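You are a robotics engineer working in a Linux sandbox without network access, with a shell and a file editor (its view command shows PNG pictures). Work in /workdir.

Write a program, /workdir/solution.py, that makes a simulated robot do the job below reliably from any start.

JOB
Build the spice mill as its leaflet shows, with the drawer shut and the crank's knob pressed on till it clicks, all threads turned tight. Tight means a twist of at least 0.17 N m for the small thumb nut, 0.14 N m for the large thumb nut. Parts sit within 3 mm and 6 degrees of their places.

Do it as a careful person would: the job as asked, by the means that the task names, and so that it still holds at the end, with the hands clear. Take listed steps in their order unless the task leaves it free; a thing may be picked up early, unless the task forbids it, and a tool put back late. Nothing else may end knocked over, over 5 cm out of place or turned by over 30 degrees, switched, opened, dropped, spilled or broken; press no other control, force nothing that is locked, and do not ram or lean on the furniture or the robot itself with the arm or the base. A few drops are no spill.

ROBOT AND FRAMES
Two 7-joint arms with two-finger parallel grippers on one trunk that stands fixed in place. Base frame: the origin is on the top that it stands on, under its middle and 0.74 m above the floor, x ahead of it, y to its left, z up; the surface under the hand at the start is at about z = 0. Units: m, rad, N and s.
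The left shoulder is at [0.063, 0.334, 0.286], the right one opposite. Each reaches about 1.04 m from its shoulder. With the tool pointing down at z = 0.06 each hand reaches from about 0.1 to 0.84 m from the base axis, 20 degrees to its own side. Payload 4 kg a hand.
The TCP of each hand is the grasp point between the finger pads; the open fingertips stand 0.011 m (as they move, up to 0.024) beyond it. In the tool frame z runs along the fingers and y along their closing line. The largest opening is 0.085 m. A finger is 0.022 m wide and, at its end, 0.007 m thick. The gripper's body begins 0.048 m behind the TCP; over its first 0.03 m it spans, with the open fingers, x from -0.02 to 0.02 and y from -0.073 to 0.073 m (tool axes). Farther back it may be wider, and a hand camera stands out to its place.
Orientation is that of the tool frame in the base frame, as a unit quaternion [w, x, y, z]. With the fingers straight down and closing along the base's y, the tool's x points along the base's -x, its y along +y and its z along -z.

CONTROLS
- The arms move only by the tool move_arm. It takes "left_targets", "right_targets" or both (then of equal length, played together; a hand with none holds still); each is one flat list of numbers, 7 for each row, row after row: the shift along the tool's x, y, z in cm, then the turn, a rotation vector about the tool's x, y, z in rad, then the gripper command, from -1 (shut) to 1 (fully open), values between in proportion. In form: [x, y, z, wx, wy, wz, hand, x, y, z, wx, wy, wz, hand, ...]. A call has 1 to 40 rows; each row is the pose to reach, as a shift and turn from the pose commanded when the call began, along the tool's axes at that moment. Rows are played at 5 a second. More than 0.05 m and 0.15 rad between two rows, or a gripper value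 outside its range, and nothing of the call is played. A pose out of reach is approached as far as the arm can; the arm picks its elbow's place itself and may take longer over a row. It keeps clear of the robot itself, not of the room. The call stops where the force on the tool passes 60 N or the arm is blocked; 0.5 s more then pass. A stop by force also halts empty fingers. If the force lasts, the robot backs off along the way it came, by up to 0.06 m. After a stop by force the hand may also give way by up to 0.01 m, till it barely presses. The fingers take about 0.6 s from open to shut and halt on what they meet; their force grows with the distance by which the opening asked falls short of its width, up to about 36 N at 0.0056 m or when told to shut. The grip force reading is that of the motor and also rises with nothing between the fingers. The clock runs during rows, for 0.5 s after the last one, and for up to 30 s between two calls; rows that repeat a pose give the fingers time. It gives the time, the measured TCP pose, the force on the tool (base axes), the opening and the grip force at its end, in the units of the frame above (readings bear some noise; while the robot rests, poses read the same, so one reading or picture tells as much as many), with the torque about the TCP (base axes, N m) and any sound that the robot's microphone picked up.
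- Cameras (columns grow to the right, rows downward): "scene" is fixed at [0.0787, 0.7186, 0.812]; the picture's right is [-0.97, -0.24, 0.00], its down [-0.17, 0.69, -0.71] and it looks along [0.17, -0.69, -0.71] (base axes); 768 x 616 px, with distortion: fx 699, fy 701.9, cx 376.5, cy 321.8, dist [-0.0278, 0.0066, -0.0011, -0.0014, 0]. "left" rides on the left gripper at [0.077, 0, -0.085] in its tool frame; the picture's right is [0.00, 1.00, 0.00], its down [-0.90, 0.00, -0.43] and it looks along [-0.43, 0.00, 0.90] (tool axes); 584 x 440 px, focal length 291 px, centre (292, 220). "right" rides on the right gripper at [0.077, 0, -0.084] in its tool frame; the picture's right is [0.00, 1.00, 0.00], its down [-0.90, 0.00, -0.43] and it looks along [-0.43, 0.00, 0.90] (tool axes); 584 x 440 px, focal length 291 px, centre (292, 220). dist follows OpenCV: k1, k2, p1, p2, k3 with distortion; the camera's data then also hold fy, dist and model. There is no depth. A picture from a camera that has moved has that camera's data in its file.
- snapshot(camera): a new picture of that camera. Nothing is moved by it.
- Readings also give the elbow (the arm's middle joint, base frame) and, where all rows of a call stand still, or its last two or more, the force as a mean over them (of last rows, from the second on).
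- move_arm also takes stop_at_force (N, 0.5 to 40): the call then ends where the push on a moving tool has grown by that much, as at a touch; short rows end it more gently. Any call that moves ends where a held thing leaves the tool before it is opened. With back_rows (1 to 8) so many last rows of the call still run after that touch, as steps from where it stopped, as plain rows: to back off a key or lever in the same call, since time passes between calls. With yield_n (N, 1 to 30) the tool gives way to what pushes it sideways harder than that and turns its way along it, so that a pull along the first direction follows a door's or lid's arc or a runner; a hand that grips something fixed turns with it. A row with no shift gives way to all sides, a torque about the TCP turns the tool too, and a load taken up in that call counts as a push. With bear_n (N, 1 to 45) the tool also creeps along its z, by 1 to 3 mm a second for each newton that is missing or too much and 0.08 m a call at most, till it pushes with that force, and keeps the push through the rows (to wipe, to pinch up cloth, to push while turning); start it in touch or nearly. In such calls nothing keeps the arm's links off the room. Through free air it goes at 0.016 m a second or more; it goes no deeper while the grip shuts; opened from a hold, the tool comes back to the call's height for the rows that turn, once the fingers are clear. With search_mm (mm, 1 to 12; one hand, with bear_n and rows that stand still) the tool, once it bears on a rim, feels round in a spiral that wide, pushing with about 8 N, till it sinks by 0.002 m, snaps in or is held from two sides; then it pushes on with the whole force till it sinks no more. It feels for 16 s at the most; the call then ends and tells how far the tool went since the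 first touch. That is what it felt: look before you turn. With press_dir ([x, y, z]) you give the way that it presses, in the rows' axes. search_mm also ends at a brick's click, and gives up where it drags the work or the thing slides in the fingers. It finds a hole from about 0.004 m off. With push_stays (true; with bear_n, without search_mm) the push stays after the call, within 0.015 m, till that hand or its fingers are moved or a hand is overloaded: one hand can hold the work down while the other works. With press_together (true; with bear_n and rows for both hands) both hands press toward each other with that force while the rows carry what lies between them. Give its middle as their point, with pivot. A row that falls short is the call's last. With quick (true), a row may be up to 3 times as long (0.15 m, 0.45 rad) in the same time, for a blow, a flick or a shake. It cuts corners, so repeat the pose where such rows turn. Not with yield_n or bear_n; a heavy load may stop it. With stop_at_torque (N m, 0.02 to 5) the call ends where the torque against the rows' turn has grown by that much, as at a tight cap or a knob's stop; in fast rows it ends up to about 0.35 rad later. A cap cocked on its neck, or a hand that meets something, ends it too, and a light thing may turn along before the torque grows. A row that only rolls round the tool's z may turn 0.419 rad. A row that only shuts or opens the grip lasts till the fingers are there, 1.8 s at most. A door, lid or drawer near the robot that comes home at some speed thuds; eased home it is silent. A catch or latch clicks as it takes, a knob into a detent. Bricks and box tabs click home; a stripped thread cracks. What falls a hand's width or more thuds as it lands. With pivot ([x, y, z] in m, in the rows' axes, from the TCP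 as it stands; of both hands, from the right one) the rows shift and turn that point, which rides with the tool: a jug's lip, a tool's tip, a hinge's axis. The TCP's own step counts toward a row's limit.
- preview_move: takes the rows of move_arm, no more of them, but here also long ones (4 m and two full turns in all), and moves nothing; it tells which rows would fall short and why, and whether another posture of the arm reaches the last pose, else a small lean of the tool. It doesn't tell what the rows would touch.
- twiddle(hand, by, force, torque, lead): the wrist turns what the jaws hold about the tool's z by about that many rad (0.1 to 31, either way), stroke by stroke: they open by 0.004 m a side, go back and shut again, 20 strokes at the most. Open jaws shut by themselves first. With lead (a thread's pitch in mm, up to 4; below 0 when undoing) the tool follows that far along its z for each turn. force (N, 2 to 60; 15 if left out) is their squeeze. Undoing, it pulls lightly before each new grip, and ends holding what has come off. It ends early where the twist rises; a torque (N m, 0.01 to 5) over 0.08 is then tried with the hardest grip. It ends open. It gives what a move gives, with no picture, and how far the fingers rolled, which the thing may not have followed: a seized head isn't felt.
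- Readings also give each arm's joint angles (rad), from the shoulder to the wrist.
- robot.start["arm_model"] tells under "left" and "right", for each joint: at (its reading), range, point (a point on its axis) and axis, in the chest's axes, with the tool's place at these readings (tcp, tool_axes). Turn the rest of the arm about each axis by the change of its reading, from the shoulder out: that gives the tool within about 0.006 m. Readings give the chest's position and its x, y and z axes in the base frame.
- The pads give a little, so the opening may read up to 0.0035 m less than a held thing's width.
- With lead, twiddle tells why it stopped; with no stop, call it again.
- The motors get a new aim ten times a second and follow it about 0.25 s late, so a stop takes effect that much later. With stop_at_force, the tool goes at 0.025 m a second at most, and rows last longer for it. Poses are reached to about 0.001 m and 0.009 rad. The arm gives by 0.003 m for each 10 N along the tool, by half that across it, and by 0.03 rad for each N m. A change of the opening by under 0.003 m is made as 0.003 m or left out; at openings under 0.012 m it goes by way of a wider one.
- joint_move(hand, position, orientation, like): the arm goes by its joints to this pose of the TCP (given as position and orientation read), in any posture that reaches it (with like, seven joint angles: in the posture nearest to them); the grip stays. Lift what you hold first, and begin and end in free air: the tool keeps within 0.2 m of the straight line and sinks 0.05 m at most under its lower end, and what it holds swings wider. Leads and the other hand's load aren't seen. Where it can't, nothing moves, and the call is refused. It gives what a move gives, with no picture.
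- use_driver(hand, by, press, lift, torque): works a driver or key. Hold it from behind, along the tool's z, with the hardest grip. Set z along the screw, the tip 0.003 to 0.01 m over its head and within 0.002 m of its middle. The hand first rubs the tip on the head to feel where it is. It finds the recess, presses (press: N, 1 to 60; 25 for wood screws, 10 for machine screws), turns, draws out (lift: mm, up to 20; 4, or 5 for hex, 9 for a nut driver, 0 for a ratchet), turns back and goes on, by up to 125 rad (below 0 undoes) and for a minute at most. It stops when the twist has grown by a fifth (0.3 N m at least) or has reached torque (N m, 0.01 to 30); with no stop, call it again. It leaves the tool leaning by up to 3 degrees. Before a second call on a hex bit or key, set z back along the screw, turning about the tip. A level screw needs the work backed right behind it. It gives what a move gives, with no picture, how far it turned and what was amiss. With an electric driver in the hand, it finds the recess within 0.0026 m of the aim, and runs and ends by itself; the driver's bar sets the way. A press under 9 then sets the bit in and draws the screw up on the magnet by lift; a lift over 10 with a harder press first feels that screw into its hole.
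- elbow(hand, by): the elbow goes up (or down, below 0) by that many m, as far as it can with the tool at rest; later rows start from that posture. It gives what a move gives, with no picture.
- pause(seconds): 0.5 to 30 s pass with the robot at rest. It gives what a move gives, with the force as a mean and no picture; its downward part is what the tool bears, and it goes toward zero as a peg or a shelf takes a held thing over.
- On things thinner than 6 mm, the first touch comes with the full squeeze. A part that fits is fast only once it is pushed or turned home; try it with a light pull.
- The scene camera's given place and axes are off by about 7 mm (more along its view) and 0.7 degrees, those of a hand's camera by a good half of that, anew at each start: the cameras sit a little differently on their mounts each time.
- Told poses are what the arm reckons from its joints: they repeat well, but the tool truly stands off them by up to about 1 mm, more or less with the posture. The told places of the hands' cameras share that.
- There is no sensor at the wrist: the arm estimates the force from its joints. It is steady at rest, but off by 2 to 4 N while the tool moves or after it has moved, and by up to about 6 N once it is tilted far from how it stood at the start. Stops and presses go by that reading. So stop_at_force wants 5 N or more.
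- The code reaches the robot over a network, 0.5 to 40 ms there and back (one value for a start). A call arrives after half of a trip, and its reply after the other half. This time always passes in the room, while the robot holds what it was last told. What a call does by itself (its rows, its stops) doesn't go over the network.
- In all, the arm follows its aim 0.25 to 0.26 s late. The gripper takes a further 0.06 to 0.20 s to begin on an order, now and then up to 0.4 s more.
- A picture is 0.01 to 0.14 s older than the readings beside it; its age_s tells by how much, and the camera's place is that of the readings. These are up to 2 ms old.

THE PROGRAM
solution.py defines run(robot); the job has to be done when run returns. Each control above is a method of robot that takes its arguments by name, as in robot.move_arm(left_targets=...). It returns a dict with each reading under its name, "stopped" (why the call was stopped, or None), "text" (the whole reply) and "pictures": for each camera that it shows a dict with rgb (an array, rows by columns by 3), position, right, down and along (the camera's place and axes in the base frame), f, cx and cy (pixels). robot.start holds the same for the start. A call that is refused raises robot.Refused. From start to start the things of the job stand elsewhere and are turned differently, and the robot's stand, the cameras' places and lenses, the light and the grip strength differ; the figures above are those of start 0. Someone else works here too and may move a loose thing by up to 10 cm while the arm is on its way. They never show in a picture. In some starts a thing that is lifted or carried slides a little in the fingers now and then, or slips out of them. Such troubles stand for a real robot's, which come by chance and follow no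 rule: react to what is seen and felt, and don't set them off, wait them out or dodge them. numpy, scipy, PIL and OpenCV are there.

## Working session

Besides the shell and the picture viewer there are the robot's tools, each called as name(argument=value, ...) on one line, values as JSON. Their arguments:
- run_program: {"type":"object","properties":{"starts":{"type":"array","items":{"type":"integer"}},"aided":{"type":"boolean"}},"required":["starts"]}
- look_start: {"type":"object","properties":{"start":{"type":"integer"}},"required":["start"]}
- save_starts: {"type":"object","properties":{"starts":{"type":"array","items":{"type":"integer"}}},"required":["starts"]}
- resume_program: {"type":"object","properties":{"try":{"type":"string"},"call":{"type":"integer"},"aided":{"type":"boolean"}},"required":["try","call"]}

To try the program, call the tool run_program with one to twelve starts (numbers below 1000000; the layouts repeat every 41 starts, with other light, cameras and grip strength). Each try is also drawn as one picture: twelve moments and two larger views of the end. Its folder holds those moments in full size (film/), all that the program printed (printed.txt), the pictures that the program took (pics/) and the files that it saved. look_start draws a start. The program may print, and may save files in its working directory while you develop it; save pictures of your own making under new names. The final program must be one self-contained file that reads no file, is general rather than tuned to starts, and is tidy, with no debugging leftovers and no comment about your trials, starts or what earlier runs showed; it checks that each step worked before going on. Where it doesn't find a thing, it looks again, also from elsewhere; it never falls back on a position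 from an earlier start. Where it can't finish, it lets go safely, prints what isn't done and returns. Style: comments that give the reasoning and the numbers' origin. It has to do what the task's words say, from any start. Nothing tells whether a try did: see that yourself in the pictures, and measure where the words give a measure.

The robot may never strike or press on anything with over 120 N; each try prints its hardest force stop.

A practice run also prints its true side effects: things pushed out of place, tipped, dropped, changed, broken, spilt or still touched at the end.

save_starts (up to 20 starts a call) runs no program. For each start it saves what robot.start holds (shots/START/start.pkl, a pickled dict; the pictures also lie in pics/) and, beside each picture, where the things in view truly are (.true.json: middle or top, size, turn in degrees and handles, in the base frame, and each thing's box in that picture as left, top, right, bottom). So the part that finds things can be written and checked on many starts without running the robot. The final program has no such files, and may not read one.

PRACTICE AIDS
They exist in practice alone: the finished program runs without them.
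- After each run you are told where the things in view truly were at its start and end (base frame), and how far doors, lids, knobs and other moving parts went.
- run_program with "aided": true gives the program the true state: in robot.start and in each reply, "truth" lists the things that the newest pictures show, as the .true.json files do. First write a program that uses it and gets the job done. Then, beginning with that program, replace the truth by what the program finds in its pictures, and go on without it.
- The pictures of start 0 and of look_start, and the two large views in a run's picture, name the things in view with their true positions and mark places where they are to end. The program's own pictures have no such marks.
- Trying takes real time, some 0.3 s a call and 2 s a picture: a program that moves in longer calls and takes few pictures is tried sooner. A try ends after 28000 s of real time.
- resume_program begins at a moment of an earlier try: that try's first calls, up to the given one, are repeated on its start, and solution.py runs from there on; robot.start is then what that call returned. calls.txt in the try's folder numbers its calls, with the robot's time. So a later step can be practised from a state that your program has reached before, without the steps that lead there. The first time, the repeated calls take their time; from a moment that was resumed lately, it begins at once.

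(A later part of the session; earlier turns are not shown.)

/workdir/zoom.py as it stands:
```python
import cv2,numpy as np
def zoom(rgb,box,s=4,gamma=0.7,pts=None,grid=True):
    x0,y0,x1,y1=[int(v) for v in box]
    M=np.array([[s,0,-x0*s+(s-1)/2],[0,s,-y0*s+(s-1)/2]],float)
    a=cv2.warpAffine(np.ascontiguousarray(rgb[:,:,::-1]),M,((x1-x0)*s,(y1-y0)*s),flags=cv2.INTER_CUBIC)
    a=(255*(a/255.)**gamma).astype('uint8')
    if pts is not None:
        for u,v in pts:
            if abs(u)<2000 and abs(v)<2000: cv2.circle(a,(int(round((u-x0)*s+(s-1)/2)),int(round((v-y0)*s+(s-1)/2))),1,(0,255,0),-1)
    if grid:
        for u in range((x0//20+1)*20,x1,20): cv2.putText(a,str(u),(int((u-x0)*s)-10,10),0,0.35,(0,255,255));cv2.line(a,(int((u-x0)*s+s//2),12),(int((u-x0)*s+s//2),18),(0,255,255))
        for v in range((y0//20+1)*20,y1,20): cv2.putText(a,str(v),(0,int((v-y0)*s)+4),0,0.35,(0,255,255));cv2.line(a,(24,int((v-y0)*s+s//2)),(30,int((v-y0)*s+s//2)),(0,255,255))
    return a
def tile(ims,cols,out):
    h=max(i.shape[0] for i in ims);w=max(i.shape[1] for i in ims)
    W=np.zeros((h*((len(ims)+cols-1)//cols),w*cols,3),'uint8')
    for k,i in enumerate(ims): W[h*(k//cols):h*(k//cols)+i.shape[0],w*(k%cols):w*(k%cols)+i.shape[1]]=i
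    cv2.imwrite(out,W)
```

View /workdir/v/a.png

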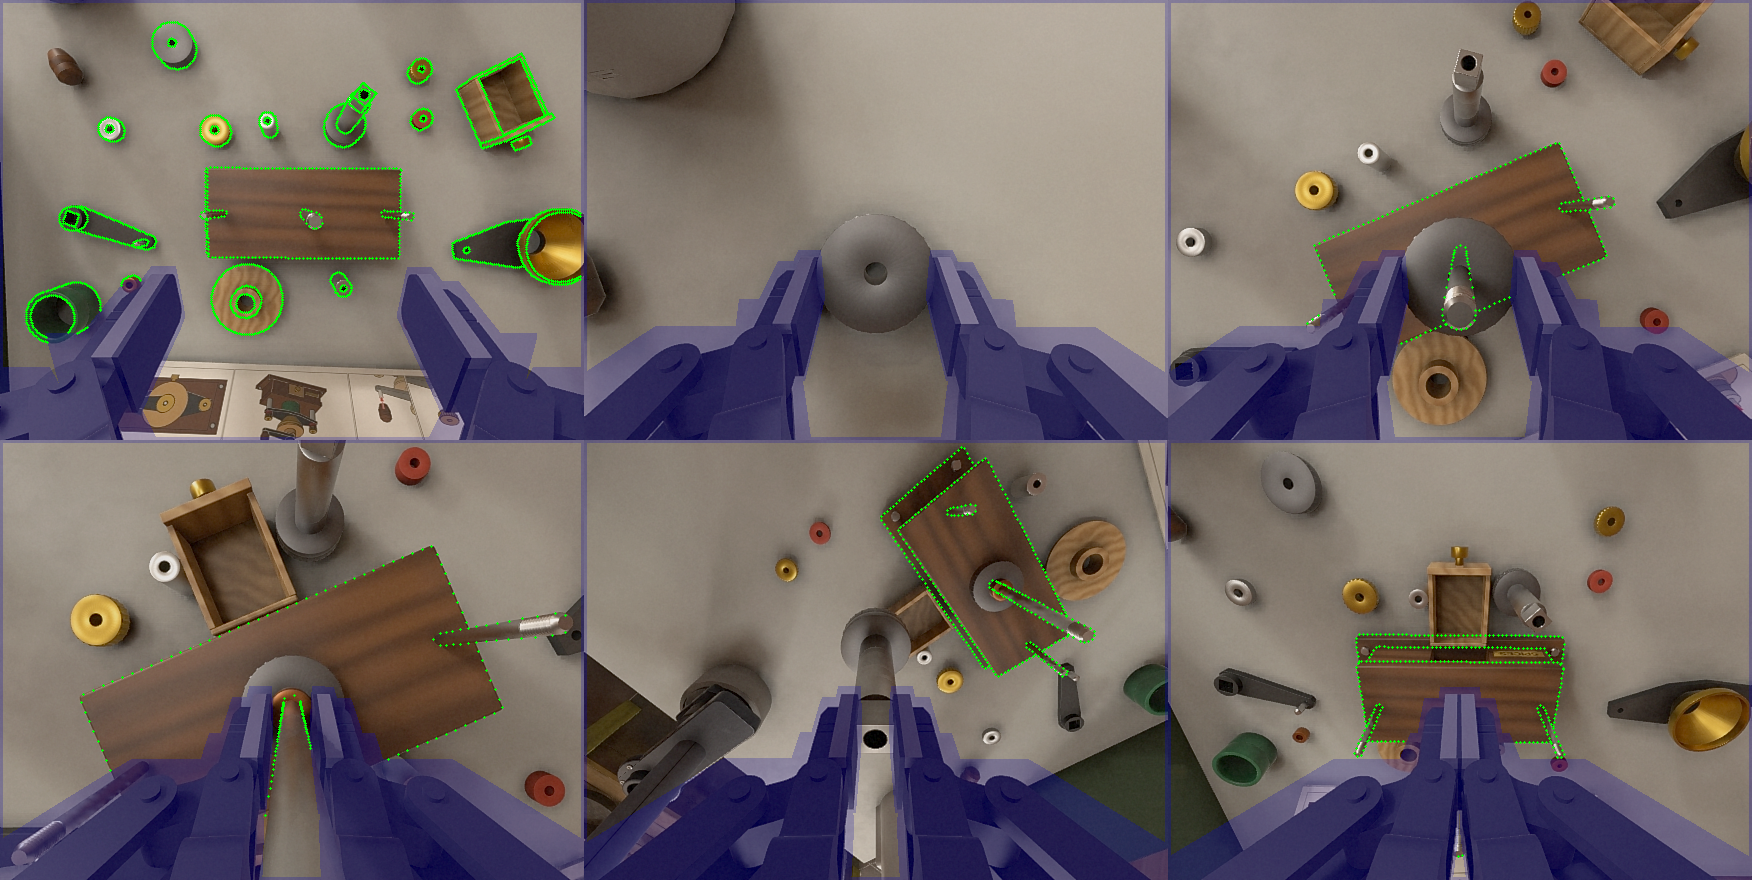

